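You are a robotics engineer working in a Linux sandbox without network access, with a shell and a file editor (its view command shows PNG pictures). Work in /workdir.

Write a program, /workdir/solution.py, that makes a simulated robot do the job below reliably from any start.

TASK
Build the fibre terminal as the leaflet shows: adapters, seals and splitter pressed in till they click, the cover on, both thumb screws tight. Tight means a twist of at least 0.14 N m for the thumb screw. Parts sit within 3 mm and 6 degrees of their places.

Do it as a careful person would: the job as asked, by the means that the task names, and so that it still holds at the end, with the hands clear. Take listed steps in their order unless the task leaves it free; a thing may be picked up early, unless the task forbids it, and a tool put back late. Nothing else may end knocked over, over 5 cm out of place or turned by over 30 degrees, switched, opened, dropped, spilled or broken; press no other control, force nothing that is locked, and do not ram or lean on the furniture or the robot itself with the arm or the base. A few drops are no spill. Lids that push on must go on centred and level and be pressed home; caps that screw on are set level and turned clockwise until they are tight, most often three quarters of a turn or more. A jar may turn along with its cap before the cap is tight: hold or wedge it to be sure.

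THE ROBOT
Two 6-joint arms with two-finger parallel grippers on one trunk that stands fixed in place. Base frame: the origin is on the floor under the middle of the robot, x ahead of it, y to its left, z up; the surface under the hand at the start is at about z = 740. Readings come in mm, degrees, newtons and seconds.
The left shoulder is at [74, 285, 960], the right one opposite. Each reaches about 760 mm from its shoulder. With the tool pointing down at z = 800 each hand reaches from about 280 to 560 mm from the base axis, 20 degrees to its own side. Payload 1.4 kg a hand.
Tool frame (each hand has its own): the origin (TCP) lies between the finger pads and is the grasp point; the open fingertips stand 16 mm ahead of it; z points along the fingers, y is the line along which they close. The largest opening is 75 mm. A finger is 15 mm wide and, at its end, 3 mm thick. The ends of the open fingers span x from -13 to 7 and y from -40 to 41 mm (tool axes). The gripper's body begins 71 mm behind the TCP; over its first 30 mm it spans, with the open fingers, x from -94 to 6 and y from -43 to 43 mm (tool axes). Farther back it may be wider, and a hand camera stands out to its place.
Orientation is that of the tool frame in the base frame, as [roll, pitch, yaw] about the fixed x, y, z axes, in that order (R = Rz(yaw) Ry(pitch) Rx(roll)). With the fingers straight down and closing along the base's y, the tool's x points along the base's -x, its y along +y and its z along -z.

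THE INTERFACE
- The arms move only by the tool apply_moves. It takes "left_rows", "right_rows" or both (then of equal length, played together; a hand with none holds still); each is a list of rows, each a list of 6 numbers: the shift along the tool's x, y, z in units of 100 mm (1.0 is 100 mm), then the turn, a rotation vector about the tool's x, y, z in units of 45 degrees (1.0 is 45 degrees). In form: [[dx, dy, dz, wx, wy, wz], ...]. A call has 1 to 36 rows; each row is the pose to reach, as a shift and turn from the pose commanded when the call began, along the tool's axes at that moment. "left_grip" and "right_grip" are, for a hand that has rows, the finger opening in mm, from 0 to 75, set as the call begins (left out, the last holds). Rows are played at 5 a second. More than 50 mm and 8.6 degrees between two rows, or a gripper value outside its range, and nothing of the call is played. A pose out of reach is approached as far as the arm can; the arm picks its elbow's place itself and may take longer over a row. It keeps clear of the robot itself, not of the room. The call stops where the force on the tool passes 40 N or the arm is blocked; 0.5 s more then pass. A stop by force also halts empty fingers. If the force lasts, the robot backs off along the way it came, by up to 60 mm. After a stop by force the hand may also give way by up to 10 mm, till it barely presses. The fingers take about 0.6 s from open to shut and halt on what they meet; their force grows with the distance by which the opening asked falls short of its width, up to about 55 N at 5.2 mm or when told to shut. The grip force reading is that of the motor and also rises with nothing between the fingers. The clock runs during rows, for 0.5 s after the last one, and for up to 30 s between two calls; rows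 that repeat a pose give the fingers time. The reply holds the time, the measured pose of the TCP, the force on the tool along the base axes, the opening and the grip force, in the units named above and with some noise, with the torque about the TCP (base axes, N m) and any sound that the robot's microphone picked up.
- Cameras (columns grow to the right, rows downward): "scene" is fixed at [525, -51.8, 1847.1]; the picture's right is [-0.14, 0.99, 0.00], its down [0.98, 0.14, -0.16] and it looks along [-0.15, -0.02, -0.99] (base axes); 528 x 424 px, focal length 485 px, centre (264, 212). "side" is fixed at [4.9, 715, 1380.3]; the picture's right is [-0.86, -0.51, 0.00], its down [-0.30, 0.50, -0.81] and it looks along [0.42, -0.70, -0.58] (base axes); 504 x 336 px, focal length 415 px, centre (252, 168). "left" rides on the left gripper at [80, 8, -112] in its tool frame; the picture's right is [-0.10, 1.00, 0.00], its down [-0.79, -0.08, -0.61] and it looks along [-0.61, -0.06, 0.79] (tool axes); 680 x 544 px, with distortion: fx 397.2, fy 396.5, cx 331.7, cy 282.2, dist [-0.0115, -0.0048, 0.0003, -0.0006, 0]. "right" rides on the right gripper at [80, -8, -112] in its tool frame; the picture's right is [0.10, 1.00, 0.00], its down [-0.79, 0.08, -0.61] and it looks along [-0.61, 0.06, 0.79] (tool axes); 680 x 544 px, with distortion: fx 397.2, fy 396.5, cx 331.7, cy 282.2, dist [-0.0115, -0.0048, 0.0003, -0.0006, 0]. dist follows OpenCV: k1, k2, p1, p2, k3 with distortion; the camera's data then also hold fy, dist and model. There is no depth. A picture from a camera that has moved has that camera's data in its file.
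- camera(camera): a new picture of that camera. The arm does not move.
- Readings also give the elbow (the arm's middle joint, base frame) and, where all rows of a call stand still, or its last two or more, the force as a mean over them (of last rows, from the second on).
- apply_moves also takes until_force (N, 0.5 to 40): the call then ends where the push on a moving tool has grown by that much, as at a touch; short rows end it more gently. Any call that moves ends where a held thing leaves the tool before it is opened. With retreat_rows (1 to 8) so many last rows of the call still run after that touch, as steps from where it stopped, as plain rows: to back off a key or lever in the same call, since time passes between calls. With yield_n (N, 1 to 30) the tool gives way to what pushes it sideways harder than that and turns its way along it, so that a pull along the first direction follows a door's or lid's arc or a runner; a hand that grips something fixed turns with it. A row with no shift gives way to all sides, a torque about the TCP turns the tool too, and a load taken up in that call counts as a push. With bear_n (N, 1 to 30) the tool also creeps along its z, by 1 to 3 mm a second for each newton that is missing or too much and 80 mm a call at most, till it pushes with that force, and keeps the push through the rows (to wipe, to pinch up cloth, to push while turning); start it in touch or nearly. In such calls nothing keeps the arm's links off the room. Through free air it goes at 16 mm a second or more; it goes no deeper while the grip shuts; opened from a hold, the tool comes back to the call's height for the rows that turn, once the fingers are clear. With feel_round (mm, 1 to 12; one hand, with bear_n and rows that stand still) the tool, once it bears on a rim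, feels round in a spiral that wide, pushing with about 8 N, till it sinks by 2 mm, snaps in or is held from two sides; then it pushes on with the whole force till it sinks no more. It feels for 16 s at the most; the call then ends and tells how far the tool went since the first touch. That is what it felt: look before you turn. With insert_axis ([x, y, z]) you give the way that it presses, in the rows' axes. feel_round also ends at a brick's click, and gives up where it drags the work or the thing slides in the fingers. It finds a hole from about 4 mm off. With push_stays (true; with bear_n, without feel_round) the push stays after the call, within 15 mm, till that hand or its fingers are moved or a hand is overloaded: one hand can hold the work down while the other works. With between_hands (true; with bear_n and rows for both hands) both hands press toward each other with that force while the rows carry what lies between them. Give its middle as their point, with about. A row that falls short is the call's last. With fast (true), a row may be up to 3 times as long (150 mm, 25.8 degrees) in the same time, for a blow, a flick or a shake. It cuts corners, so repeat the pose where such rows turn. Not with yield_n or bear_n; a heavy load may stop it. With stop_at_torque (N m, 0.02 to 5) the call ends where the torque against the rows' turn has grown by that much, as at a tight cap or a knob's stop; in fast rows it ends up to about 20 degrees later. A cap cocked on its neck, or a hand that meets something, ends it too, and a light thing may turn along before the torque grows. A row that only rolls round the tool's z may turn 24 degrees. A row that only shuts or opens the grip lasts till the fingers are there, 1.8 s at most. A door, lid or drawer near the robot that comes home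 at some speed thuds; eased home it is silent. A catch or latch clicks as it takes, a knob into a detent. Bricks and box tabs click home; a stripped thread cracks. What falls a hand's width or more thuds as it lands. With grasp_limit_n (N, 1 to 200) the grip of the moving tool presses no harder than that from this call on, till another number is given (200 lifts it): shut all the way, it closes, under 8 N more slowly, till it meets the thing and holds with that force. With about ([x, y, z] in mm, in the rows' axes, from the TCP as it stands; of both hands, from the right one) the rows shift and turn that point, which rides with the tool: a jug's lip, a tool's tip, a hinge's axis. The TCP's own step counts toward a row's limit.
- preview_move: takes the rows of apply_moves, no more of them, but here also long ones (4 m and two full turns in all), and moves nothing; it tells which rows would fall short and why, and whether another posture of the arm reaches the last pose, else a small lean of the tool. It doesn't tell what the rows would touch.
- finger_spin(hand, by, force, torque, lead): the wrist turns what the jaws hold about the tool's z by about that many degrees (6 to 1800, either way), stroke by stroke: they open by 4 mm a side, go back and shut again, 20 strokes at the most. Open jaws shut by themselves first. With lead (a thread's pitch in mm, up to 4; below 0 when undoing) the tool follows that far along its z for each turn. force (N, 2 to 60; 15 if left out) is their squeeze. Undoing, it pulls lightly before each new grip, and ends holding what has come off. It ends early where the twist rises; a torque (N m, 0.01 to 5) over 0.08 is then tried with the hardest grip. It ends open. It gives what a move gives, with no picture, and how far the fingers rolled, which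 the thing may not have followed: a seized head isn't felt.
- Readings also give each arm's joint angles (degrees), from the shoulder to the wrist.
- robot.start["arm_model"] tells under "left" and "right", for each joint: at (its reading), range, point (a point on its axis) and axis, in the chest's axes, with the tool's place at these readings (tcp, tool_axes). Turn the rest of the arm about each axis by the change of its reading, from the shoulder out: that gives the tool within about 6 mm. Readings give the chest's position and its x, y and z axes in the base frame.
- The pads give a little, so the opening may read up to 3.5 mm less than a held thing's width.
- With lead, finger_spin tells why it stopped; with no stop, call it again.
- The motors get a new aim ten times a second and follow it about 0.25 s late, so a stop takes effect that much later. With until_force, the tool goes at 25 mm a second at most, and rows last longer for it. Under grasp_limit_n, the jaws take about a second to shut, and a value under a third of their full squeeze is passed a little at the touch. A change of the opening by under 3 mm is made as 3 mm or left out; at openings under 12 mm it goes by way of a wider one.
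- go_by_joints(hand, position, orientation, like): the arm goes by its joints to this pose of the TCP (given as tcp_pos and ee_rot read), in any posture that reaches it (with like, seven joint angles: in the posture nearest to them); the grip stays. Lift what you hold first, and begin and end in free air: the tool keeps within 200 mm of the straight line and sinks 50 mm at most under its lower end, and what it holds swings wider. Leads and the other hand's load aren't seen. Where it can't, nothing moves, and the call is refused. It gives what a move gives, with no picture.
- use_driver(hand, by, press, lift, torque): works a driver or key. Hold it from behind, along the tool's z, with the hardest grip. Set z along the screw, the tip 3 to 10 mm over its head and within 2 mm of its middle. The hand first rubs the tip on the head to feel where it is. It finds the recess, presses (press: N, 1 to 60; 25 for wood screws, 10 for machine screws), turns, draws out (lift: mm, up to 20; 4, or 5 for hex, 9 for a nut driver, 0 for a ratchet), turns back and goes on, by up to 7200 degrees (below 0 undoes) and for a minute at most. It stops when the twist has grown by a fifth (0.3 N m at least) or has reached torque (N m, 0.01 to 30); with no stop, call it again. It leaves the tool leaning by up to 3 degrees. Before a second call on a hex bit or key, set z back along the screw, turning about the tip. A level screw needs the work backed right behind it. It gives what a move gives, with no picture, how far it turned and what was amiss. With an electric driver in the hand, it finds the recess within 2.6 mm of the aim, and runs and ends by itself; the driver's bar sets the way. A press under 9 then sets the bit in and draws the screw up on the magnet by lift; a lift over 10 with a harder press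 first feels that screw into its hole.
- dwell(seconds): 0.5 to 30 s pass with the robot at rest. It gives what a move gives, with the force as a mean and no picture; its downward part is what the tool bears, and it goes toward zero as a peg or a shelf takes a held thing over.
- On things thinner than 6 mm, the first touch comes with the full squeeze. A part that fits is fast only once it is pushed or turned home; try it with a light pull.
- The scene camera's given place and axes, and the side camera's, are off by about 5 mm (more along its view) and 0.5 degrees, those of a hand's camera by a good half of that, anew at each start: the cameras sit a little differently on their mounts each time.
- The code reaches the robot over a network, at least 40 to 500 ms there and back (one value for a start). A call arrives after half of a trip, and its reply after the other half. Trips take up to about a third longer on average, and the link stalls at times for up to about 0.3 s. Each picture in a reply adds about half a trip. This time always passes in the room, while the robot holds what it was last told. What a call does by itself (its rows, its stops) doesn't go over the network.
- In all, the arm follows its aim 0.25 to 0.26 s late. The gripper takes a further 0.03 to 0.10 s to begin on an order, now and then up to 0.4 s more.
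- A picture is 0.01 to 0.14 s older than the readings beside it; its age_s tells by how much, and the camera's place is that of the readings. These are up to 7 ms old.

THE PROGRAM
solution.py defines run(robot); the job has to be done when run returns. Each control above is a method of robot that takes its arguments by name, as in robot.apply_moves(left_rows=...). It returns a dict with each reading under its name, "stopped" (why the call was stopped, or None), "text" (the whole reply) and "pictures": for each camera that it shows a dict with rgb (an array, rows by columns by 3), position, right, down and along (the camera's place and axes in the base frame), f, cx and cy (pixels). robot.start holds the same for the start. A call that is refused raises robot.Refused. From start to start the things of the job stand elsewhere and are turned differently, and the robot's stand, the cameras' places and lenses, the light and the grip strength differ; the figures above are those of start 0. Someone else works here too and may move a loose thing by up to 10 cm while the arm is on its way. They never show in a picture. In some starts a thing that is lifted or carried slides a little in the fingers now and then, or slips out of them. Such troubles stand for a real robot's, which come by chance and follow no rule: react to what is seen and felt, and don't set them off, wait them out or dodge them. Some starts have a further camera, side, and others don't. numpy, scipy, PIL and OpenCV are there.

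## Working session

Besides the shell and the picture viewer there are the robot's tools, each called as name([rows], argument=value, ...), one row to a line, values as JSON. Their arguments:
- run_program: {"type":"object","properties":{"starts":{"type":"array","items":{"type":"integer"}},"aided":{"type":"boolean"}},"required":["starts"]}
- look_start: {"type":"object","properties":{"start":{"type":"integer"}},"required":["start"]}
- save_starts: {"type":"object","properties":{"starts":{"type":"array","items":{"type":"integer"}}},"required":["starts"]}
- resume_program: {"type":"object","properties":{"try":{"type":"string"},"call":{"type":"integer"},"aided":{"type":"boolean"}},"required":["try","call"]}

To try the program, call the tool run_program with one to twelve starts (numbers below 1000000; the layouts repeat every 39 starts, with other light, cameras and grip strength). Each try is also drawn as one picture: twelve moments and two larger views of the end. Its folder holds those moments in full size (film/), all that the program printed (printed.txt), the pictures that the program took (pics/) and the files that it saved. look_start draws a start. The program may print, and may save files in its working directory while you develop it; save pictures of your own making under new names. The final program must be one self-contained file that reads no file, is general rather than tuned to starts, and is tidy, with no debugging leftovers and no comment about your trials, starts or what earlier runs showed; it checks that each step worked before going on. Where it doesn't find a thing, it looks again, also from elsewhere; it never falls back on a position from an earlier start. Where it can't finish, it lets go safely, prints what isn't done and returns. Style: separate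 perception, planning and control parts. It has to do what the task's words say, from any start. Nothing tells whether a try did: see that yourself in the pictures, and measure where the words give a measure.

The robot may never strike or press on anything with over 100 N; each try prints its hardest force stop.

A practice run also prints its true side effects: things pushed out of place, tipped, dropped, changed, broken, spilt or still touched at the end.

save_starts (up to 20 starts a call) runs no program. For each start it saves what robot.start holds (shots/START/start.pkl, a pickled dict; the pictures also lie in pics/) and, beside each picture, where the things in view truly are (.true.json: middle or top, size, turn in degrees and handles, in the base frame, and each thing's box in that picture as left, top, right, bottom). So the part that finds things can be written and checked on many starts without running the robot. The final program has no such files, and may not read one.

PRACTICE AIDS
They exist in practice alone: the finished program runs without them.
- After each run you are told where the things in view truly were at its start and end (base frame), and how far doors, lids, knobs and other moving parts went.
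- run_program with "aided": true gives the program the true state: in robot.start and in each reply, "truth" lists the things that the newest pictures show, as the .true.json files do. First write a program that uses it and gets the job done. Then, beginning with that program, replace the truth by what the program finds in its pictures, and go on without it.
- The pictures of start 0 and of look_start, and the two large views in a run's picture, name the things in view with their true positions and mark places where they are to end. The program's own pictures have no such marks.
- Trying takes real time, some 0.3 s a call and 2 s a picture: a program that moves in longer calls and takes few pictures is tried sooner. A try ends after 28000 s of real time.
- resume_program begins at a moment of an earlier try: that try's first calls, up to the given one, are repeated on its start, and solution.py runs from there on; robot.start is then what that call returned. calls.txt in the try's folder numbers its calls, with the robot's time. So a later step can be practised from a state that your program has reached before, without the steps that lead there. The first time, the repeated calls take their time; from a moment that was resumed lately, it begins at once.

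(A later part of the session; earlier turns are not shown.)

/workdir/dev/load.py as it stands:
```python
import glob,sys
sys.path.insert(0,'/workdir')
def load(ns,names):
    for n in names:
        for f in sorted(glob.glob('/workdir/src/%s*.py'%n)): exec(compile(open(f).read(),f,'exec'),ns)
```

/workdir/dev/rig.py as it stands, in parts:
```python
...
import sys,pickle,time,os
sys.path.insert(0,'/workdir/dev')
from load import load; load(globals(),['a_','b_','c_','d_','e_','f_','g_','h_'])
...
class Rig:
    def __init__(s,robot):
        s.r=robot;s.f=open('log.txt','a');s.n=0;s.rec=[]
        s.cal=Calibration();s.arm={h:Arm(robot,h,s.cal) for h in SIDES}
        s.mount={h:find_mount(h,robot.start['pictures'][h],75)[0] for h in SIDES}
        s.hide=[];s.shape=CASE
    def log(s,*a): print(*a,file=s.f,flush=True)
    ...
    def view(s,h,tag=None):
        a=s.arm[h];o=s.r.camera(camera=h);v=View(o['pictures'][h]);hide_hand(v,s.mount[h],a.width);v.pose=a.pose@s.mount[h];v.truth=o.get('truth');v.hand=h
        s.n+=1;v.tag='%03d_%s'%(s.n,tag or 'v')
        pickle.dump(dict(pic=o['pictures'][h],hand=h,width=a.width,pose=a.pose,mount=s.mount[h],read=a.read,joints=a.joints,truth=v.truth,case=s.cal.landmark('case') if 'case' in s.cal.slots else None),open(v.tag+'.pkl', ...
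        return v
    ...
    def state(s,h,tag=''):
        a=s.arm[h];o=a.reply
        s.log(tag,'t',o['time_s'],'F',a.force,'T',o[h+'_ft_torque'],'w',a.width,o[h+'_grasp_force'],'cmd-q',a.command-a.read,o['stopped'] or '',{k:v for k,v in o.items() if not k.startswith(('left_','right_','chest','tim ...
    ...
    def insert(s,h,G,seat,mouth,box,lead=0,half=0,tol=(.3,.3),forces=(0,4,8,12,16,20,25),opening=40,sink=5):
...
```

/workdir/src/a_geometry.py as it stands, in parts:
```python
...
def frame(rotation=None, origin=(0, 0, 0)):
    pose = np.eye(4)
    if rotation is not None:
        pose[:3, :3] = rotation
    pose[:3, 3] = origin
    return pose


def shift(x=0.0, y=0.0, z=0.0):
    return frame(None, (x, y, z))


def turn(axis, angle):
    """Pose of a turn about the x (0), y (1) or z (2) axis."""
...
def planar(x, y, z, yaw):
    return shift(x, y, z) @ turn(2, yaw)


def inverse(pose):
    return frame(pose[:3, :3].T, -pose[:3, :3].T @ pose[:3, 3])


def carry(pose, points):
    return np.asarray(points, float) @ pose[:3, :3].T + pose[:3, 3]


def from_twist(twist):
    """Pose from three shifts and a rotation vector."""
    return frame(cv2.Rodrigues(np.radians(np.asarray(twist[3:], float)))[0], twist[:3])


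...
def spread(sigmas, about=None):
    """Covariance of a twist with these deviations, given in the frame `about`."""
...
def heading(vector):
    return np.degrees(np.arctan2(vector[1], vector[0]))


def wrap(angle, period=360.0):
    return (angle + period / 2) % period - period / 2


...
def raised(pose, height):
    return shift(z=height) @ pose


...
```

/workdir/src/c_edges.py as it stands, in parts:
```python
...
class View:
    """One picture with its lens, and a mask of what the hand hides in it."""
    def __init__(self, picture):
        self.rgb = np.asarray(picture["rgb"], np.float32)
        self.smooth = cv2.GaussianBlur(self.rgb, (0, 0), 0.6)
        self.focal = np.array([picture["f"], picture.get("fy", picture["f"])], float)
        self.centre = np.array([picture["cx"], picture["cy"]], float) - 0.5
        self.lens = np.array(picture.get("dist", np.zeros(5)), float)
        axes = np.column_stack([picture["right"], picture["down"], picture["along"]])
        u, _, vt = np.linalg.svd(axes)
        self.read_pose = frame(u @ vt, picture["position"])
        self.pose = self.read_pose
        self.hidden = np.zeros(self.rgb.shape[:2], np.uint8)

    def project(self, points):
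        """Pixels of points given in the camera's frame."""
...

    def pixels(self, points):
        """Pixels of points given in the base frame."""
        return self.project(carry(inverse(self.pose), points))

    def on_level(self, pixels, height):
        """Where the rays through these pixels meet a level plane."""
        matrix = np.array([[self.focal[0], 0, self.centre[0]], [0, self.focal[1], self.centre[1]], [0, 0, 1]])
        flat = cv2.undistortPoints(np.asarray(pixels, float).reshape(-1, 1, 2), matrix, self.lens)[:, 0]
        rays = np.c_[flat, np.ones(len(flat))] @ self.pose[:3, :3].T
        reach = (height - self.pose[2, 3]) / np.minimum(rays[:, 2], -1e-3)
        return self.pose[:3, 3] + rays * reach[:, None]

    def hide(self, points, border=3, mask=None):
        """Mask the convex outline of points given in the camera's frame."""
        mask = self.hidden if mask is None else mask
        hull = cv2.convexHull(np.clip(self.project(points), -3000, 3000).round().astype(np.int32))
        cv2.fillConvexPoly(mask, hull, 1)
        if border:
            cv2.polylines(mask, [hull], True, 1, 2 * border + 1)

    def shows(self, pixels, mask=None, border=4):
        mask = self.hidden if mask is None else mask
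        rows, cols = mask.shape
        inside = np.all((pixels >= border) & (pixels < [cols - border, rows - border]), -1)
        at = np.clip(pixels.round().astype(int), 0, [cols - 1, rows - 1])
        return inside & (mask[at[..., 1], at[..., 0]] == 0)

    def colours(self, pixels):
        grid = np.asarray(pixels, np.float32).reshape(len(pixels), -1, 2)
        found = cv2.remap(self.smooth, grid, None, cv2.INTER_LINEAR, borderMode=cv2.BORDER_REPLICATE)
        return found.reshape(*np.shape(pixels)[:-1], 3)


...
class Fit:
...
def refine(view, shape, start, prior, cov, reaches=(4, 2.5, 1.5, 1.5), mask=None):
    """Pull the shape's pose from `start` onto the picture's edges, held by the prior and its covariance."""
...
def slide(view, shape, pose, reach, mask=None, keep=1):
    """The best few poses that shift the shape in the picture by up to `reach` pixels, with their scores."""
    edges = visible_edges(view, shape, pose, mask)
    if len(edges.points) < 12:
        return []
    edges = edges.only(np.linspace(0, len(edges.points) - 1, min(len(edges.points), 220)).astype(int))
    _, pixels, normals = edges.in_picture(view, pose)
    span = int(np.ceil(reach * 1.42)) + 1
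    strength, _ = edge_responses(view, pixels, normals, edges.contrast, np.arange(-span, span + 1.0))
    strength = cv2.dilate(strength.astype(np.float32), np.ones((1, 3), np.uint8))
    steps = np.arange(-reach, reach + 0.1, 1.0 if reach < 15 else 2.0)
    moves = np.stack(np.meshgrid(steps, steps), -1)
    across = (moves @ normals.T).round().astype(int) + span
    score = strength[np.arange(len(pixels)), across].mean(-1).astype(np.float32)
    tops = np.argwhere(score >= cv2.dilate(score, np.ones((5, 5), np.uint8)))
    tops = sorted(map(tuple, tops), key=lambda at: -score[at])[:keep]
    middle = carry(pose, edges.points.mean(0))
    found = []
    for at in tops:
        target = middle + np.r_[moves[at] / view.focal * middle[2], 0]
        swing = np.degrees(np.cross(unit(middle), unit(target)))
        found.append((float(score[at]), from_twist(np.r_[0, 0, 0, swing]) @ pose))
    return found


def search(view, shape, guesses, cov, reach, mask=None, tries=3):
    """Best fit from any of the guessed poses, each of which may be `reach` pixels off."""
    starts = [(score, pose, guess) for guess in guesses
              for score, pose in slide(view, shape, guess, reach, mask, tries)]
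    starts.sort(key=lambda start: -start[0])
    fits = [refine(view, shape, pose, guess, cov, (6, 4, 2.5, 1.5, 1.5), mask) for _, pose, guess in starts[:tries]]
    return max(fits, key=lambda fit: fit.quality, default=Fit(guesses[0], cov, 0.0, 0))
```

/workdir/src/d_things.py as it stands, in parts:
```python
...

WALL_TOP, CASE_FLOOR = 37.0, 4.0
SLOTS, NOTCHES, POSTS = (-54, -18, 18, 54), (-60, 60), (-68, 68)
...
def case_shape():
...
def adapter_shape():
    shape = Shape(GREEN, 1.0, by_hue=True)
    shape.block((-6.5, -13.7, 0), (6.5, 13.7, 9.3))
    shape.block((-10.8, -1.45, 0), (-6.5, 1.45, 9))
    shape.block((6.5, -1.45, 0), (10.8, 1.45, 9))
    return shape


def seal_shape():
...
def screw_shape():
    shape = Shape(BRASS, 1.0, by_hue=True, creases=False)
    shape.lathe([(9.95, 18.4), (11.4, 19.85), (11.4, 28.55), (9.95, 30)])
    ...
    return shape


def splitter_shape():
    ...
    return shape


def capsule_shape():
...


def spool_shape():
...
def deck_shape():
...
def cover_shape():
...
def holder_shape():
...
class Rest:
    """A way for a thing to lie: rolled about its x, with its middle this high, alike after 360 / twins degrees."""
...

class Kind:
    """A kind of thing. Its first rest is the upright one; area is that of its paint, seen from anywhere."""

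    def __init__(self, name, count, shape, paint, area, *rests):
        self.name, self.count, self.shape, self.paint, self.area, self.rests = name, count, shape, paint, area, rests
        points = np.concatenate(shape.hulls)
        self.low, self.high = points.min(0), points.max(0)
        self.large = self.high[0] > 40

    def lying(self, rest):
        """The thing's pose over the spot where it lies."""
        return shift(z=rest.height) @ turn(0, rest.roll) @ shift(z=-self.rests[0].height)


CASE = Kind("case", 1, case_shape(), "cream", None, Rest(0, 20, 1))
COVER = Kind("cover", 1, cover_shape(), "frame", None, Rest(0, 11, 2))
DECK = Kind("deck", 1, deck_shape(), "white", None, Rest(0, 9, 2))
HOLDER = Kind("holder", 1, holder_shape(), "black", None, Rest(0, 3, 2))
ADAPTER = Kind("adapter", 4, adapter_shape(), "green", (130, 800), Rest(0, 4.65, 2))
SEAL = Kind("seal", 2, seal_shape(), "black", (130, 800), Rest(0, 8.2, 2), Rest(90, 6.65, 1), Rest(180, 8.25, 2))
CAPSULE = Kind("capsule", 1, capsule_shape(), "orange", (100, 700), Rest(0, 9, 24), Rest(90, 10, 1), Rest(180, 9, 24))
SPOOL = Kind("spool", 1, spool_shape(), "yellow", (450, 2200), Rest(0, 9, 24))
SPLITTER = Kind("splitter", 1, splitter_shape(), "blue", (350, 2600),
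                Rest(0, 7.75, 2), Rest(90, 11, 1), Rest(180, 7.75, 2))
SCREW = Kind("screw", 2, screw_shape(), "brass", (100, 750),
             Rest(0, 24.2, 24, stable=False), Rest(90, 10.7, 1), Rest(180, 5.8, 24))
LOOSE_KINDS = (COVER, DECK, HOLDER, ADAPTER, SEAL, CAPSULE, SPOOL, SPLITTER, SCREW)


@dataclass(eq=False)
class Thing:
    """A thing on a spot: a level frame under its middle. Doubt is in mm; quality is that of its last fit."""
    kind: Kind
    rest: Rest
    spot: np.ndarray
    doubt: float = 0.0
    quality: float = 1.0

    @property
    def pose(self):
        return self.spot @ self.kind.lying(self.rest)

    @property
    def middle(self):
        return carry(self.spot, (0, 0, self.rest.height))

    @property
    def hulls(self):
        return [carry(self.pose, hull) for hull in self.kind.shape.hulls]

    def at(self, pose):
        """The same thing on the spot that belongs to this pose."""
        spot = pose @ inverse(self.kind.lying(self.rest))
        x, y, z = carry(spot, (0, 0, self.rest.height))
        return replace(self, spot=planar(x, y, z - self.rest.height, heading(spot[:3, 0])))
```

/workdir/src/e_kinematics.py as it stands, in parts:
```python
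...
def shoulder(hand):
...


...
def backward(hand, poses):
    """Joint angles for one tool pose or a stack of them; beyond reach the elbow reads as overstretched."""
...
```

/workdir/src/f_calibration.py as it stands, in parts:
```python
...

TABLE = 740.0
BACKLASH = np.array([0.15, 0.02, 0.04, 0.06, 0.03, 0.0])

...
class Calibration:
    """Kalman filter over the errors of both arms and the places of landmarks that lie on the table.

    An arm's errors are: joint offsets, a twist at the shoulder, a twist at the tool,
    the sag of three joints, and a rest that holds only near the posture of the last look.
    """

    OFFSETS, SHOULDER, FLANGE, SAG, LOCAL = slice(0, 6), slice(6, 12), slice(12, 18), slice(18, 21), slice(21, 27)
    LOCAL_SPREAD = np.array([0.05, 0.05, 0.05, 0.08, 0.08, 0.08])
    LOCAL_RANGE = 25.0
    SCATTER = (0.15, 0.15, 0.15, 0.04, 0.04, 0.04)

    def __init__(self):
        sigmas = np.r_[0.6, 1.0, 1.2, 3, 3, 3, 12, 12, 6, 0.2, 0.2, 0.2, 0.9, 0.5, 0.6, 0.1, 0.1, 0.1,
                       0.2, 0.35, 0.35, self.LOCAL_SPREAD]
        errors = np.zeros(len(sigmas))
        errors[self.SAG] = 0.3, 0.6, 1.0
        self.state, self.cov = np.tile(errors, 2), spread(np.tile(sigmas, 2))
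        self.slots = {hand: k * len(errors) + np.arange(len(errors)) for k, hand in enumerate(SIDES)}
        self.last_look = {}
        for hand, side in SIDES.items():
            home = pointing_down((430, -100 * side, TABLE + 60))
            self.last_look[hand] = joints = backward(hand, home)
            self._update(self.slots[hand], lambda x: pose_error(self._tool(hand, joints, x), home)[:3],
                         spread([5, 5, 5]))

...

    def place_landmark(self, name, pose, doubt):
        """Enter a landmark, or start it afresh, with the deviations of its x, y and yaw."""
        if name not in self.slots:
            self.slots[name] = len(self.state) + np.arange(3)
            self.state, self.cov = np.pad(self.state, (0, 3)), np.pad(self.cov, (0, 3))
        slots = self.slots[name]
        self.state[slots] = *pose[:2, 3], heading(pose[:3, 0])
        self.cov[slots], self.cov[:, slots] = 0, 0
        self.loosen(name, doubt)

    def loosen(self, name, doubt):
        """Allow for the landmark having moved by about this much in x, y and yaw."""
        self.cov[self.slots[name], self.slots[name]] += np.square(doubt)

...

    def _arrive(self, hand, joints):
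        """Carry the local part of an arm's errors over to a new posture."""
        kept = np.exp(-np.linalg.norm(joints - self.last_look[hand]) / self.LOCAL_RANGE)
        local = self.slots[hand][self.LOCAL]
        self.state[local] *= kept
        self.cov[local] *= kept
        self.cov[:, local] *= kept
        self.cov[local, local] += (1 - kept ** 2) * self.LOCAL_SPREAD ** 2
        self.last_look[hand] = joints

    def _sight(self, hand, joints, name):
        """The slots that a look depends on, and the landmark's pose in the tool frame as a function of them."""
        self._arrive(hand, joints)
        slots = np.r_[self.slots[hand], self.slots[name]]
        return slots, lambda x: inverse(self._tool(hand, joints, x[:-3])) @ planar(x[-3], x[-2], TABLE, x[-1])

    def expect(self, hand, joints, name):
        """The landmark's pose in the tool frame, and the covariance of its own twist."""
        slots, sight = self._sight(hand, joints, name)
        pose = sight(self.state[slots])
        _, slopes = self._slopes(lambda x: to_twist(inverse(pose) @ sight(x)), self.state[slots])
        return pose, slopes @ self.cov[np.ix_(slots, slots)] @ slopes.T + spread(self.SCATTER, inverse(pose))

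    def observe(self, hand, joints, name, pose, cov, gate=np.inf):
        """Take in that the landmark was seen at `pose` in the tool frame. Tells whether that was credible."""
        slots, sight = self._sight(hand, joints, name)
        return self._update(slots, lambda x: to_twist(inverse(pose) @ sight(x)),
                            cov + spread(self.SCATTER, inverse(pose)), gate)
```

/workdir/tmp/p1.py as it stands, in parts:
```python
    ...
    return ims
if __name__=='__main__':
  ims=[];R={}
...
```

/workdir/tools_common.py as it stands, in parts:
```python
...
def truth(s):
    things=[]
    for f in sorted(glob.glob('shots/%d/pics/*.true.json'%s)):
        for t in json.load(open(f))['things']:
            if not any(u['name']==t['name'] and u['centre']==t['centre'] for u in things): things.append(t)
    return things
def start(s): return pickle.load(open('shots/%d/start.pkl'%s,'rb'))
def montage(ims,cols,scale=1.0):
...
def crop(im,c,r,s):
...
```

```bash
cd /workdir; python tmp/l1.py; python - <<'E'
import sys; sys.path.insert(0,'/workdir')
from tools_common import *
for s in (0,1,5,9):
    print([ (t['name'],t['centre'],t['size'],t['yaw'],t['tilt']) for t in truth(s) if t['name'] in('leaflet','screw holder','thumb screw')])
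names=set()
for s in range(39):
    for t in truth(s): names.add((t['name'],t['tilt']))
print(names)
E
```

```text
[('thumb screw', [342.0, -215.0, 750.0], [22.0, 21.0, 30.0], 26.0, 90), ('thumb screw', [314.0, 42.0, 750.0], [22.0, 21.0, 30.0], 162.0, 90), ('screw holder', [280.0, -40.0, 749.0], [90.0, 32.0, 19.0], -90.0, 0)]
[('thumb screw', [362.0, -271.0, 750.0], [22.0, 21.0, 30.0], -122.0, 90), ('thumb screw', [618.0, -134.0, 750.0], [22.0, 21.0, 30.0], 90.0, 90), ('screw holder', [330.0, -40.0, 749.0], [90.0, 32.0, 19.0], -90.0, 0)]
[('thumb screw', [496.0, -38.0, 750.0], [22.0, 21.0, 30.0], 81.0, 90), ('thumb screw', [509.0, -112.0, 750.0], [22.0, 21.0, 30.0], 140.0, 90), ('screw holder', [430.0, 60.0, 749.0], [90.0, 32.0, 19.0], -90.0, 0)]
[('thumb screw', [312.0, -165.0, 750.0], [22.0, 21.0, 30.0], 17.0, 90), ('thumb screw', [354.0, 24.0, 754.0], [22.0, 21.0, 30.0], -79.0, 90), ('screw holder', [361.0, -18.0, 749.0], [90.0, 32.0, 19.0], -90.0, 0)]
{('terminal case', 0), ('splitter cassette', 0), ('screw holder', 0), ('splice deck', 0), ('slack spool', 0), ('cable seal', 90), ('desiccant capsule', 0), ('red test plug', 90), ('flanged adapter', 0), ('thumb screw', 90), ('terminal cover', 0), ('leaflet', 0)}
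```

View /workdir/tmp/a.png

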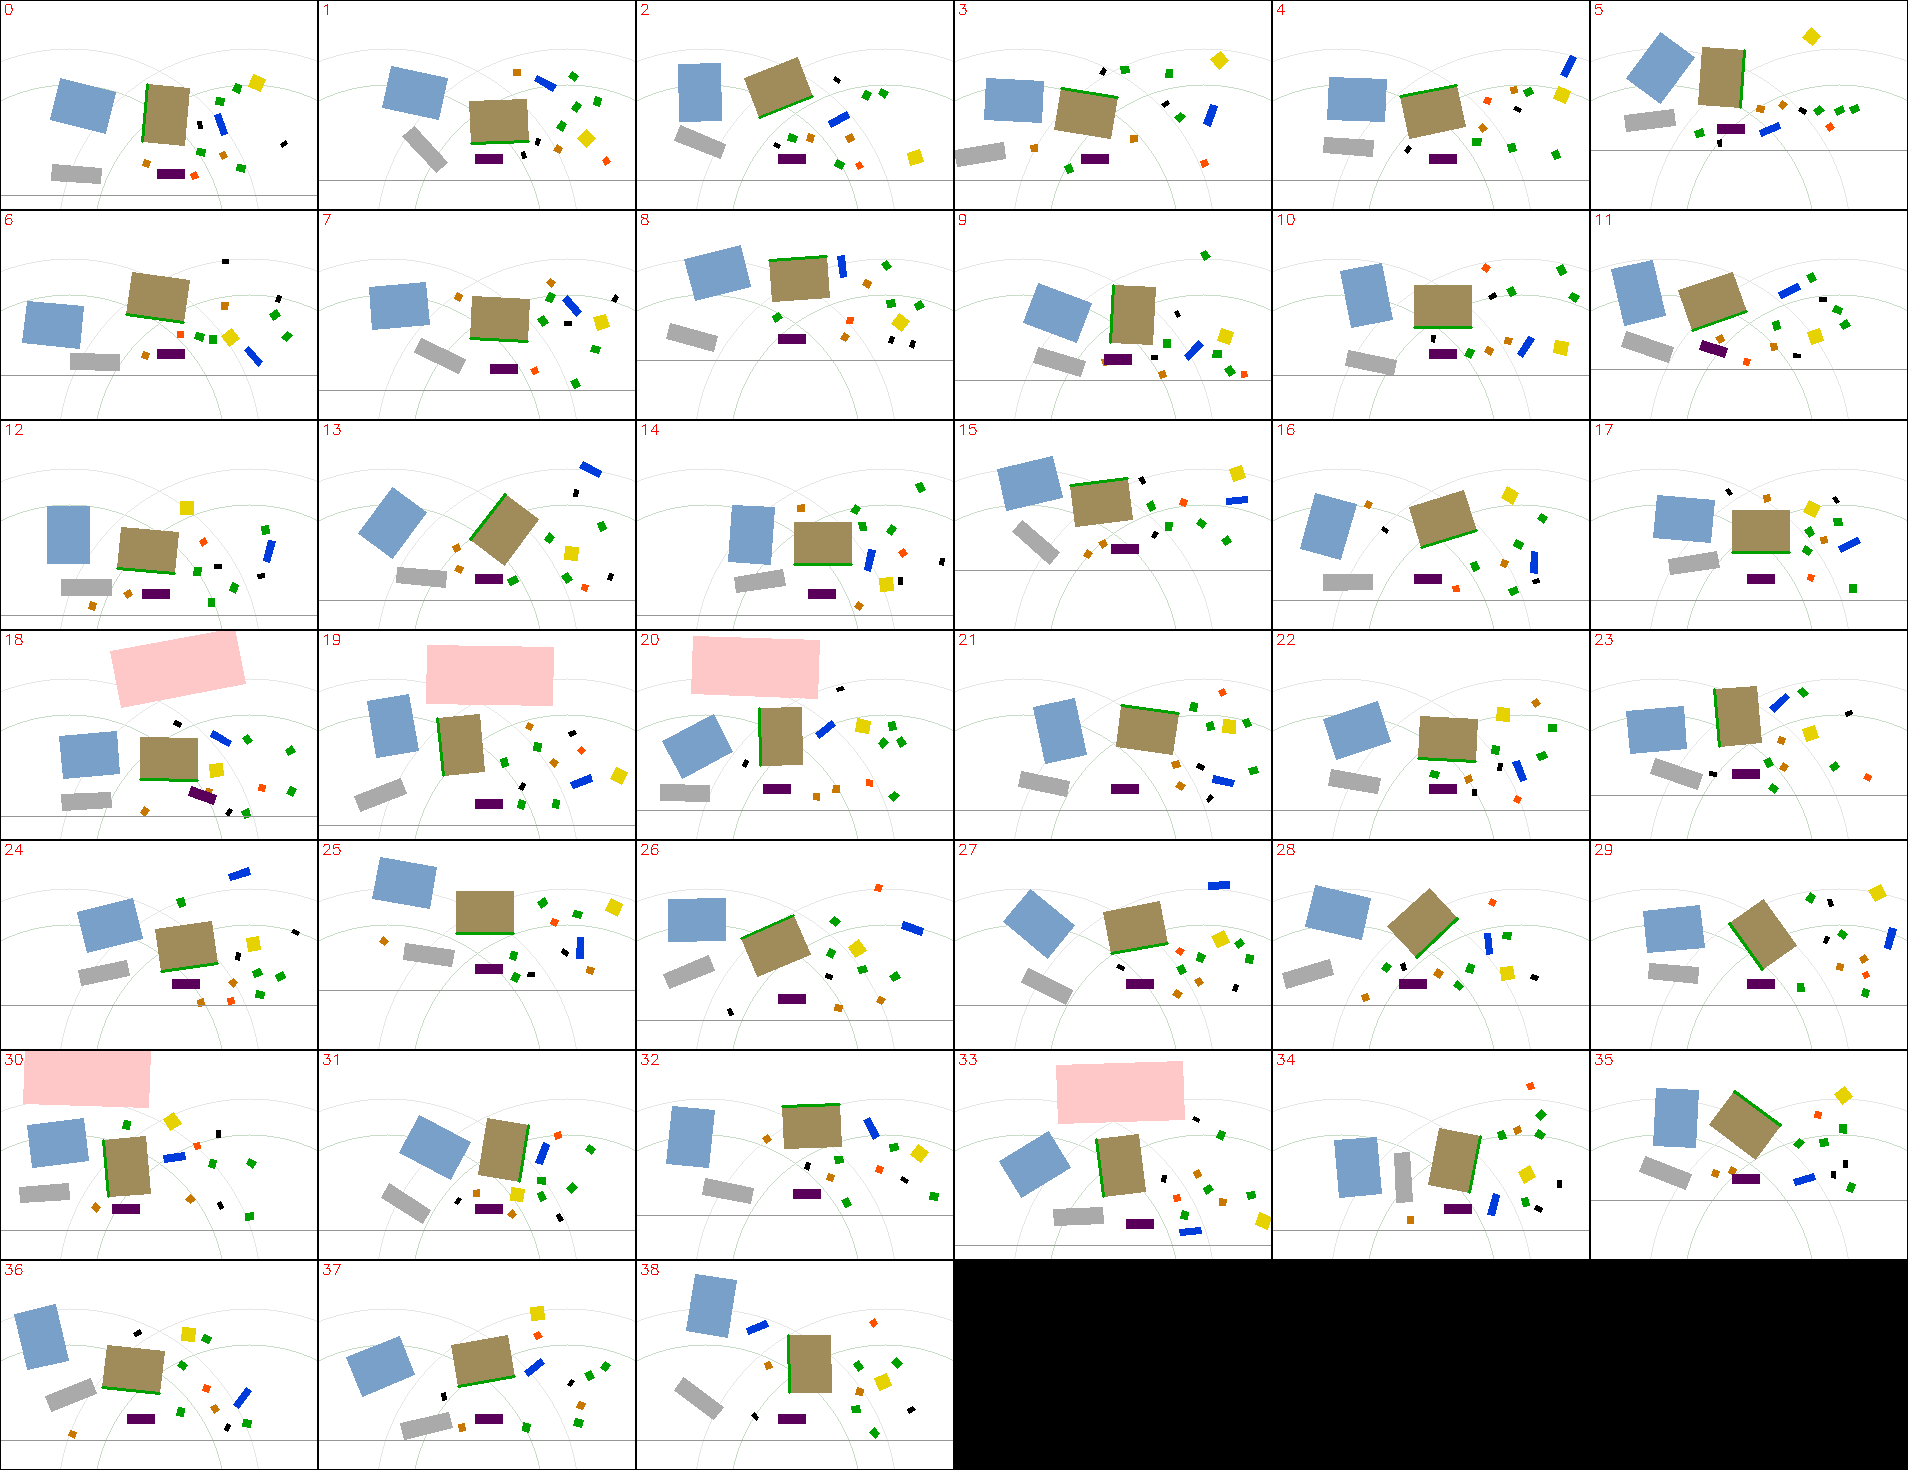

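```bash
cd /workdir; python - <<'E'
import sys; sys.path.insert(0,'/workdir')
from tools_common import *
ims=[]
for s in range(40):
    for f in sorted(glob.glob('shots/%d/pics/*.true.json'%s)):
        for t in json.load(open(f))['things']:
            if 'plug' in t['name'] and 'box' in t:
                print(s,f[-18:],t)
                im=cv2.imread(f.replace('.true.json','.png'));b=t['box'];c=((b[0]+b[2])/2,(b[1]+b[3])/2)
                ims.append(crop(im,c,40,3))
cv2.imwrite('tmp/a.png',montage(ims[:24],6))
from collections import Counter
for s in range(39):
    c=Counter(t['name'] for t in truth(s))
    print(s,{k:v for k,v in c.items() if (k,v) not in (('flanged adapter',4),('cable seal',2),('thumb screw',2),('terminal case',1),('splitter cassette',1),('screw holder',1),('splice deck',1),('slack spool',1),('desiccant capsule',1),('terminal cover',1))},end='; ')
E
```

```text
24 000_left.true.json {'name': 'red test plug', 'centre': [365.0, 632.0, 745.0], 'size': [11.0, 10.0, 57.0], 'yaw': -180.0, 'tilt': 90, 'foot_top_z': [740.0, 750.0], 'box': [600, 138, 672, 157]}
0 {}; 1 {}; 2 {}; 3 {}; 4 {}; 5 {}; 6 {}; 7 {}; 8 {}; 9 {}; 10 {}; 11 {}; 12 {}; 13 {}; 14 {}; 15 {}; 16 {}; 17 {}; 18 {'leaflet': 1}; 19 {'leaflet': 1}; 20 {'leaflet': 1}; 21 {}; 22 {}; 23 {}; 24 {'red test plug': 1}; 25 {}; 26 {}; 27 {}; 28 {}; 29 {}; 30 {'leaflet': 1}; 31 {}; 32 {}; 33 {'leaflet': 1}; 34 {}; 35 {}; 36 {}; 37 {}; 38 {}; 
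```

View /workdir/tmp/a.png

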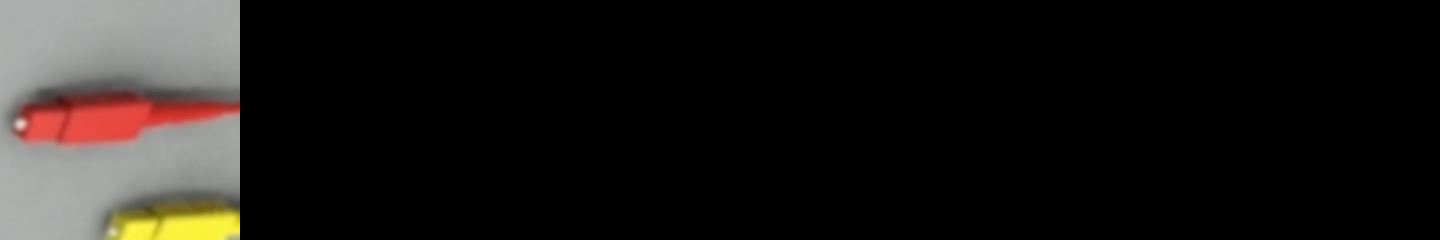

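```bash
cd /workdir; python - <<'E'
import sys; sys.path.insert(0,'/workdir')
from tools_common import *
ims=[cv2.imread('shots/24/pics/000_left.png')]+[cv2.imread('shots/%d/pics/000_scene.png'%s) for s in (24,18,19,30,33)]
cv2.imwrite('tmp/a.png',montage(ims,3,0.9))
E
```

```text
(no output)
```

View /workdir/tmp/a.png

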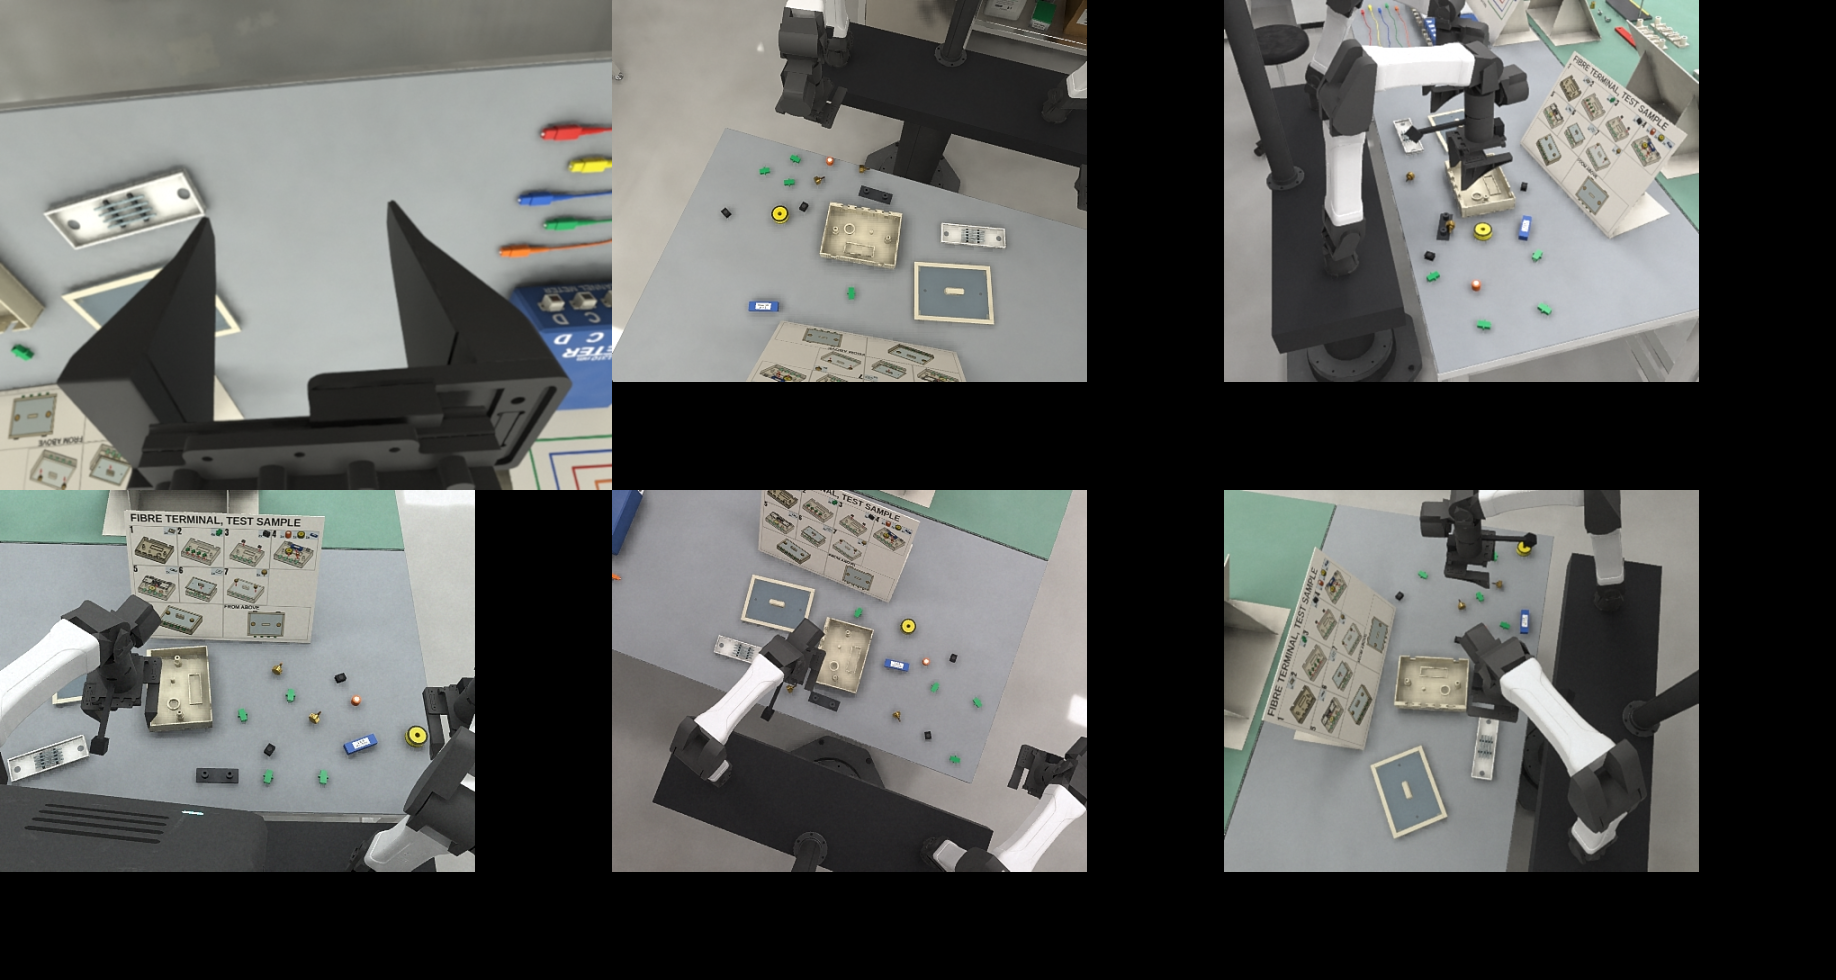

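```bash
cd /workdir
python - <<'E'
import re
p='/workdir/src/f_calibration.py';s=open(p).read()
s=s.replace('"""Kalman filter over the errors of both arms and the places of landmarks that lie on the table.','"""Kalman filter over the errors of both arms and the place of a landmark that lies on the table.')
s=s.replace('''        self.state, self.cov = np.tile(errors, 2), spread(np.tile(sigmas, 2))
''','''        self.state, self.cov = np.r_[errors, errors, 0, 0, 0], spread(np.r_[sigmas, sigmas, 1, 1, 1])
''')
s=s.replace('''    LOCAL_SPREAD =''','''    LANDMARK = np.arange(54, 57)
    LOCAL_SPREAD =''',1)
a=s.index('    def place_landmark');b=s.index('    def _arrive')
s=s[:a]+'''    def postures(self, hand, poses):
        """The same for a stack of poses, to within a degree."""
        errors, pivot = self.state[self.slots[hand]], shoulder(hand)
        base = shift(*pivot) @ from_twist(errors[self.SHOULDER]) @ shift(*-pivot)
        return backward(hand, inverse(base) @ poses @ inverse(from_twist(errors[self.FLANGE]))) - errors[self.OFFSETS]

    def place_landmark(self, pose, doubt):
        """Start the landmark afresh, with the deviations of its x, y and yaw."""
        self.state[self.LANDMARK] = *pose[:2, 3], heading(pose[:3, 0])
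        self.cov[self.LANDMARK], self.cov[:, self.LANDMARK] = 0, 0
        self.loosen(doubt)

    def loosen(self, doubt):
        """Allow for the landmark having moved by about this much in x, y and yaw."""
        self.cov[self.LANDMARK, self.LANDMARK] += np.square(doubt)

    @property
    def landmark(self):
        x, y, yaw = self.state[self.LANDMARK]
        return planar(x, y, TABLE, yaw)

'''+s[b:]
s=s.replace('def _sight(self, hand, joints, name):','def _sight(self, hand, joints):').replace('self.slots[name]]','self.LANDMARK]').replace('def expect(self, hand, joints, name):','def expect(self, hand, joints):').replace('self._sight(hand, joints, name)','self._sight(hand, joints)').replace('def observe(self, hand, joints, name, pose','def observe(self, hand, joints, pose')
s=s.replace('TABLE = 740.0\n','')
open(p,'w').write(s)

p='/workdir/src/c_edges.py';s=open(p).read()
a=s.index('def search(')
s=s[:a]+'''def search(view, shape, guesses, cov, reach, mask=None, tries=3):
    """Best fit from any of the guessed poses, each of which may be `reach` pixels off."""
    keep = 1 if len(guesses) > 8 else 2
    starts = [(score, pose, guess) for guess in guesses for score, pose in slide(view, shape, guess, reach, mask, keep)]
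    starts.sort(key=lambda start: -start[0])
    fits = [refine(view, shape, pose, guess, cov, (6, 4, 2.5, 1.5, 1.5), mask) for _, pose, guess in starts[:tries]]
    return max(fits, key=lambda fit: fit.quality, default=Fit(guesses[0], cov, 0.0, 0))
'''
s=s.replace('''    span = int(np.ceil(reach * 1.42)) + 1
''','''    reach = int(np.ceil(reach))
    span = int(np.ceil(reach * 1.42)) + 1
''')
a=s.index('    def on_level');b=s.index('    def hide(')
s=s[:a]+s[b:]
a=s.index('    def pixels(');b=s.index('    def hide(')
s=s[:a]+s[b:]
s=s.replace('''        self.read_pose = frame(u @ vt, picture["position"])
        self.pose = self.read_pose
''','''        self.pose = frame(u @ vt, picture["position"])
''')
open(p,'w').write(s)

p='/workdir/src/d_things.py';s=open(p).read()
s=s.replace('WALL_TOP, CASE_FLOOR = 37.0, 4.0','TABLE, WALL_TOP, CASE_FLOOR = 740.0, 37.0, 4.0')
a=s.index('class Kind:');b=s.index('@dataclass(eq=False)\nclass Thing')
s=s[:a]+'''class Kind:
    """A kind of thing; its first rest is the upright one.

    A small thing is known by the area of its paint. A large one is known by its pattern: rectangles
    from the middle outward (half length, half width), each painted (1) or not (-1).
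    """

    def __init__(self, name, count, shape, rests, paint, area=None, pattern=None):
        self.name, self.count, self.shape, self.rests = name, count, shape, rests
        self.paint, self.area, self.pattern = paint, area, pattern
        self.points = np.concatenate(shape.hulls)

    def lying(self, rest):
        """The thing's pose over the spot where it lies."""
        return shift(z=rest.height) @ turn(0, rest.roll) @ shift(z=-self.rests[0].height)


CASE = Kind("case", 1, case_shape(), [Rest(0, 20, 1)], "cream", pattern=[(97, 72, 1), (120, 95, -1)])
COVER = Kind("cover", 1, cover_shape(), [Rest(0, 11, 2)], "cream", pattern=[(82, 57, -1), (96, 71, 1), (110, 85, -1)])
DECK = Kind("deck", 1, deck_shape(), [Rest(0, 9, 2)], "white", pattern=[(82, 26, 1), (96, 40, -1)])
HOLDER = Kind("holder", 1, holder_shape(), [Rest(0, 3, 2)], "black", pattern=[(45, 16, 1), (57, 28, -1)])
ADAPTER = Kind("adapter", 4, adapter_shape(), [Rest(0, 4.65, 2)], "green", (200, 1000))
SPOOL = Kind("spool", 1, spool_shape(), [Rest(0, 9, 24)], "yellow", (450, 2200))
CAPSULE = Kind("capsule", 1, capsule_shape(), [Rest(0, 9, 24), Rest(90, 10, 1), Rest(180, 9, 24)], "orange", (130, 900))
SPLITTER = Kind("splitter", 1, splitter_shape(), [Rest(0, 7.75, 2), Rest(90, 11, 1), Rest(180, 7.75, 2)],
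                "blue", (500, 3400))
SCREW = Kind("screw", 2, screw_shape(), [Rest(0, 24.2, 24, stable=False), Rest(90, 10.7, 1), Rest(180, 5.8, 24)],
             "brass", (120, 1000))
SEAL = Kind("seal", 2, seal_shape(), [Rest(0, 8.2, 2), Rest(90, 6.65, 1), Rest(180, 8.25, 2)], "black", (150, 1000))
LOOSE_KINDS = (COVER, DECK, ADAPTER, SPOOL, CAPSULE, SPLITTER, SCREW, HOLDER, SEAL)


'''+s[b:]
s=s.replace('''    @property
    def hulls(self):
        return [carry(self.pose, hull) for hull in self.kind.shape.hulls]
''','''    @property
    def points(self):
        return carry(self.pose, self.kind.points)
''')
s+='''

@dataclass(frozen=True, eq=False)
class Seat:
    """Where a part belongs in the case, and how it goes in.

    mouth: the height over the seat at which the part enters. play: how exactly it must be aimed in x and y.
    lead, toe: it enters leaning by so many degrees, with the point so far along its x first.
    """
    kind: Kind
    place: np.ndarray
    mouth: float
    play: tuple = (0.3, 0.3)
    lead: float = 0.0
    toe: float = 0.0
    clicks: bool = False


# The leaflet's steps, in their order.
STEPS = (
    [Seat(ADAPTER, shift(x, -65, 27.5), 9.5, (1.0, 0.15), 15, 10.8, True) for x in SLOTS],
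    [Seat(SEAL, shift(x, 68.5, 20.4), 16.6, (0.4, 0.3), clicks=True) for x in NOTCHES],
    [Seat(CAPSULE, shift(34, -14, 4), 8)],
    [Seat(SPOOL, shift(-24, -14, 4.3), 17.6)],
    [Seat(SPLITTER, shift(0, 36, 5.8), 5.1, (1.0, 0.15), 4, 35, True)],
    [Seat(DECK, shift(0, 0, 23.4), 13.6)],
    [Seat(COVER, shift(0, 0, 30.5), 6.5)],
    [Seat(SCREW, shift(x, 0, 33), 9.6) for x in POSTS],
)
'''
open(p,'w').write(s)
E
cat > src/i_chart.py <<'E'
# =============================================================================
# Perception: finding things by their paint, on a chart of the table
# =============================================================================

CELL, CHART_LOW, CHART_SIZE = 2.0, np.array([160.0, -560.0]), (351, 561)
GRID = CHART_LOW + CELL * np.stack(np.indices(CHART_SIZE), -1)


def cells(points):
    """Row and column indices of the chart's cells under these points."""
    at = np.clip((points[..., :2] - CHART_LOW) / CELL + 0.5, 0, np.subtract(CHART_SIZE, 1)).astype(int)
    return at[..., 0], at[..., 1]


def footprint(points):
    """Mask of the convex outline of these points on the chart."""
    outline = cv2.convexHull(np.round(((points[:, :2] - CHART_LOW) / CELL)[:, ::-1]).astype(np.int32))
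    return cv2.fillConvexPoly(np.zeros(CHART_SIZE, np.uint8), outline, 1) > 0


def disc(radius):
    return cv2.getStructuringElement(cv2.MORPH_ELLIPSE, (2 * round(radius / CELL) + 1,) * 2)


def grown(mask, margin):
    """The mask made wider by a margin in mm, or narrower by a negative one."""
    return (cv2.dilate if margin > 0 else cv2.erode)(mask.astype(np.uint8), disc(abs(margin))) > 0


def largest(mask):
    count, labels, stats, _ = cv2.connectedComponentsWithStats(mask.astype(np.uint8), connectivity=4)
    return labels == 1 + stats[1:, cv2.CC_STAT_AREA].argmax() if count > 1 else mask


class Chart:
    """A picture laid flat on the table and sorted by paint, with the table's own colour as the yardstick."""

    HEIGHT = TABLE + 8

    def __init__(self, view):
        self.eye = view.pose[:3, 3]
        local = carry(inverse(view.pose), np.dstack([GRID, np.full(CHART_SIZE, self.HEIGHT)]))
        pixels, self.distance = view.project(local), np.linalg.norm(local, axis=2)
        self.shown = view.shows(pixels) & (np.minimum(local[..., 2], self.eye[2] - self.HEIGHT) > 0.45 * self.distance)
        red, green, blue = np.log(view.colours(pixels) + 4).transpose(2, 0, 1)
        red, blue = red - green, blue - green
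        plain = (self.shown & (np.abs(red + 0.03) < 0.1) & (np.abs(blue - 0.03) < 0.08) & (np.abs(green - 5) < 0.5)
                 & (np.abs(GRID[..., 0] - 500) < 170) & (np.abs(GRID[..., 1]) < 480))
        if plain.sum() < 300:
            plain, self.shown = ~plain, np.zeros(CHART_SIZE, bool)
        red, blue, light = (channel - np.median(channel[plain]) for channel in (red, blue, green))
        hue, strength = np.degrees(np.arctan2(red, -blue)), np.hypot(red, blue)
        neutral = np.hypot(cv2.blur(red, (3, 3)), cv2.blur(blue, (3, 3))) < 0.045
        levels = np.clip(128 + 200 * light * (self.shown & neutral), 0, 255).astype(np.uint8)
        glare = light - (cv2.medianBlur(levels, 91) - 128.0) / 200

        def vivid(low, high, least):
            return (hue > low) & (hue < high) & (strength > least) & (light > -1.7)

        paints = {"table": neutral & (np.abs(glare) < 0.35), "white": (glare > 0.09) & (strength < 0.13),
                  "black": (light < -0.75) & (strength < 0.3), "cream": vivid(0, 50, 0.1) & (strength < 0.45),
                  "green": vivid(-100, -40, 0.35), "blue": vivid(-170, -115, 0.35),
                  "yellow": vivid(-15, 10, 0.6) & (light > -0.3), "brass": vivid(8, 30, 0.42),
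                  "orange": vivid(30, 80, 0.35)}
        self.paints = {name: paint & self.shown for name, paint in paints.items()}

    def outline(self, thing):
        """The cells that a thing covers in this picture."""
        rays = thing.points - self.eye
        return footprint(self.eye + rays * (self.HEIGHT - self.eye[2]) / np.minimum(rays[:, 2:], -20))

    def blobs(self, kind, taken):
        """Middles of the patches of a small kind's paint that show whole and are about its size."""
        paint = grown(grown(self.paints[kind.paint] & ~taken, 3), -3)
        count, labels, stats, middles = cv2.connectedComponentsWithStats(paint.astype(np.uint8))
        cut = labels[grown(~self.shown, 3)]
        return [CHART_LOW + CELL * middles[k, ::-1] for k in range(1, count)
                if kind.area[0] < stats[k, cv2.CC_STAT_AREA] * CELL ** 2 < kind.area[1] and k not in cut]

    def matches(self, kind, taken, count=3):
        """The spots where the paint looks most like a large kind's pattern."""
        paint, known = self.paints[kind.paint] & ~taken, self.shown & ~taken
        if paint.sum() * CELL ** 2 < 1500:
            return []
        signs = cv2.blur((2 * paint - 1.0) * known, (2, 2))[::2, ::2].astype(np.float32)
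        offsets, yaws, scores = 2 * CELL * (np.stack(np.indices((77, 77)), -1) - 38), np.arange(0, 180, 6), []
        for yaw in yaws:
            local = np.abs(offsets @ turn(2, yaw)[:2, :2])
            kernel, inner = 0, False
            for *size, sign in kind.pattern:
                within = np.all(local <= size, -1)
                band, inner = within & ~np.asarray(inner), within
                kernel = kernel + band / band.sum() * sign / sum(other[2] == sign for other in kind.pattern) / 2
            scores.append(cv2.filter2D(signs, -1, kernel, borderType=cv2.BORDER_CONSTANT))
        best, which = np.max(scores, 0), np.argmax(scores, 0)
        tops = np.argwhere((best >= cv2.dilate(best, np.ones((15, 15), np.uint8))) & (best > 0.3))
        tops = sorted(map(tuple, tops), key=lambda at: -best[at])[:count]
        return [planar(*GRID[::2, ::2][at], TABLE, yaws[which[at]]) for at in tops]


def locate(view, guesses, reach, mask=None, slant=0.6):
    """The best fit among guessed things, each of which may be `reach` mm off, and the fit itself."""
    found, camera = [], inverse(view.pose)
    for _, group in itertools.groupby(guesses, key=lambda guess: guess.rest):
        group = list(group)
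        thing, poses = group[0], [camera @ guess.pose for guess in group]
        distance = np.linalg.norm(carry(camera, thing.middle))
        cov = spread((reach, reach, 2 * slant, slant, slant, 10),
                     inverse(thing.pose) @ raised(thing.spot, thing.rest.height))
        fits = [search(view, thing.kind.shape, poses, cov, reach * view.focal[0] / distance + 2, mask, 4)]
        if thing.rest.twins == 1:
            spot = thing.at(view.pose @ fits[0].pose).spot
            reverse = camera @ spot @ turn(2, 180) @ thing.kind.lying(thing.rest)
            fits.append(search(view, thing.kind.shape, [reverse], cov, 4 * view.focal[0] / distance + 2, mask, 1))
        found += [(replace(thing.at(view.pose @ fit.pose), doubt=distance / 80, quality=fit.quality), fit)
                  for fit in fits]
    return max(found, key=lambda pair: pair[1].quality)


def any_way(kind, spot):
    """A small thing on a spot in each way that it can lie."""
    return [Thing(kind, rest, spot @ turn(2, yaw)) for rest in kind.rests if rest.stable
            for yaw in range(0, 360 // rest.twins, 15)]


def spot_large(view, chart, kind, taken, mask=None, slant=0.6):
    """The best fit of a large thing anywhere in the picture, or None."""
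    rest = kind.rests[0]
    found = [locate(view, [Thing(kind, rest, spot @ turn(2, side + yaw)) for side in range(0, 360 // rest.twins, 180)
                           for yaw in (-4, 0, 4)], 10 + rest.height, mask, slant) for spot in chart.matches(kind, taken)]
    return max(found, key=lambda pair: pair[1].quality, default=None)
E
cat > tmp/t1.py <<'E'
import sys,time; sys.path.insert(0,'/workdir/dev')
from load import load; load(globals(),['a_','b_','c_','d_','e_','f_','g_','i_'])
from tools_common import *
COL=dict(table=(200,200,180),white=(255,255,255),black=(0,0,0),cream=(150,220,240),green=(0,180,0),blue=(255,60,0),yellow=(0,255,255),brass=(0,110,150),orange=(0,60,255))
def show(ch):
    im=np.full((*CHART_SIZE,3),90,np.uint8);im[ch.shown]=(150,120,150)
    for n,p in ch.paints.items(): im[p]=COL[n]
    return np.ascontiguousarray(im[::-1,::-1])
if __name__=='__main__':
    ims=[]
    for s in range(39):
        v=View(start(s)['pictures']['scene']);t0=time.time();ch=Chart(v);t1=time.time();im=show(ch)
        r=spot_large(v,ch,CASE,np.zeros(CHART_SIZE,bool));t2=time.time()
        T=[t for t in truth(s) if t['name']=='terminal case'][0]
        print(s,'%.2f %.2f'%(t1-t0,t2-t1),r and ((r[0].middle[:2]-T['centre'][:2]).round(1),round(wrap(heading(r[0].spot[:3,0])-T['yaw'])),round(r[1].quality,2),r[1].count))
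        cv2.putText(im,str(s),(3,24),0,0.9,(0,0,255));ims.append(im)
    cv2.imwrite('tmp/a.png',montage(ims[:20],4,0.8))
E
python tmp/t1.py
```

```text
0 0.05 0.22 (array([-6.7,  8.9]), 0, 0.91, 532)
1 0.04 0.22 (array([-9.1, -1. ]), 0, 0.87, 707)
2 0.04 0.21 (array([ 1. , -7.3]), 0, 0.85, 602)
3 0.04 0.22 (array([ 3.4, -0.7]), 0, 0.83, 664)
4 0.04 0.23 (array([ 4.2, -3.3]), 0, 0.87, 742)
5 0.04 0.25 (array([ 3.9, -9. ]), -1, 0.77, 839)
6 0.04 0.22 (array([-5.8, -4.9]), 0, 0.89, 640)
7 0.04 0.40 (array([-1.4,  1.3]), 0, 0.64, 790)
8 0.04 0.23 (array([ 0.4, 17. ]), -1, 0.78, 745)
9 0.04 0.21 (array([ 0., -4.]), 0, 0.92, 540)
10 0.04 0.23 (array([ 4.6, -5.4]), 0, 0.73, 713)
11 0.04 0.25 (array([-11.6,  -4. ]), 1, 0.76, 850)
12 0.04 0.24 (array([-7.4,  1.3]), -1, 0.74, 788)
13 0.04 0.22 (array([-2.3, -2.5]), 1, 0.79, 583)
14 0.04 0.22 (array([-6.8, -3. ]), 0, 0.87, 688)
15 0.04 0.23 (array([ -4.5, -11.4]), 0, 0.84, 785)
16 0.04 0.22 (array([-2.2, -1.2]), 0, 0.82, 705)
17 0.04 0.23 (array([-5.5,  7.7]), 0, 0.88, 685)
18 0.05 0.24 (array([-3.9, 13.4]), 1, 0.62, 848)
19 0.04 0.37 (array([-11.1,  26.1]), 0, 0.76, 716)
20 0.04 0.24 (array([-12.4,   5.5]), 0, 0.83, 832)
21 0.04 0.23 (array([2.3, 8.5]), 0, 0.8, 706)
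22 0.04 0.24 (array([-12. ,  -3.3]), 1, 0.85, 781)
23 0.04 0.24 (array([-2.9,  9.7]), 0, 0.85, 832)
24 0.04 0.23 (array([-0.1,  0.1]), 0, 0.86, 707)
25 0.04 0.24 (array([  2. , -11.8]), 0, 0.88, 790)
26 0.04 0.24 (array([-8.6, -4.2]), 0, 0.83, 795)
27 0.04 0.22 (array([6.6, 5.1]), -1, 0.82, 583)
28 0.04 0.22 (array([ 4. , -8.3]), 1, 0.89, 624)
29 0.04 0.23 (array([-0.7, -2.1]), 0, 0.9, 729)
30 0.06 0.25 (array([-8.8, -0.8]), -1, 0.75, 538)
31 0.04 0.22 (array([ 0.4, -8.9]), 0, 0.9, 643)
32 0.05 0.22 (array([-2.8,  1. ]), 0, 0.78, 586)
33 0.04 0.23 (array([-14.2,   3.2]), 0, 0.81, 752)
34 0.04 0.23 (array([8.9, 5.4]), 1, 0.83, 745)
35 0.04 0.25 (array([  1.1, -12.4]), 0, 0.79, 831)
36 0.04 0.20 (array([-8.7,  6.2]), 0, 0.81, 489)
37 0.05 0.22 (array([11.2, -5.3]), 0, 0.85, 632)
38 0.04 0.23 (array([ -0.3, -23.8]), 0, 0.76, 660)
```

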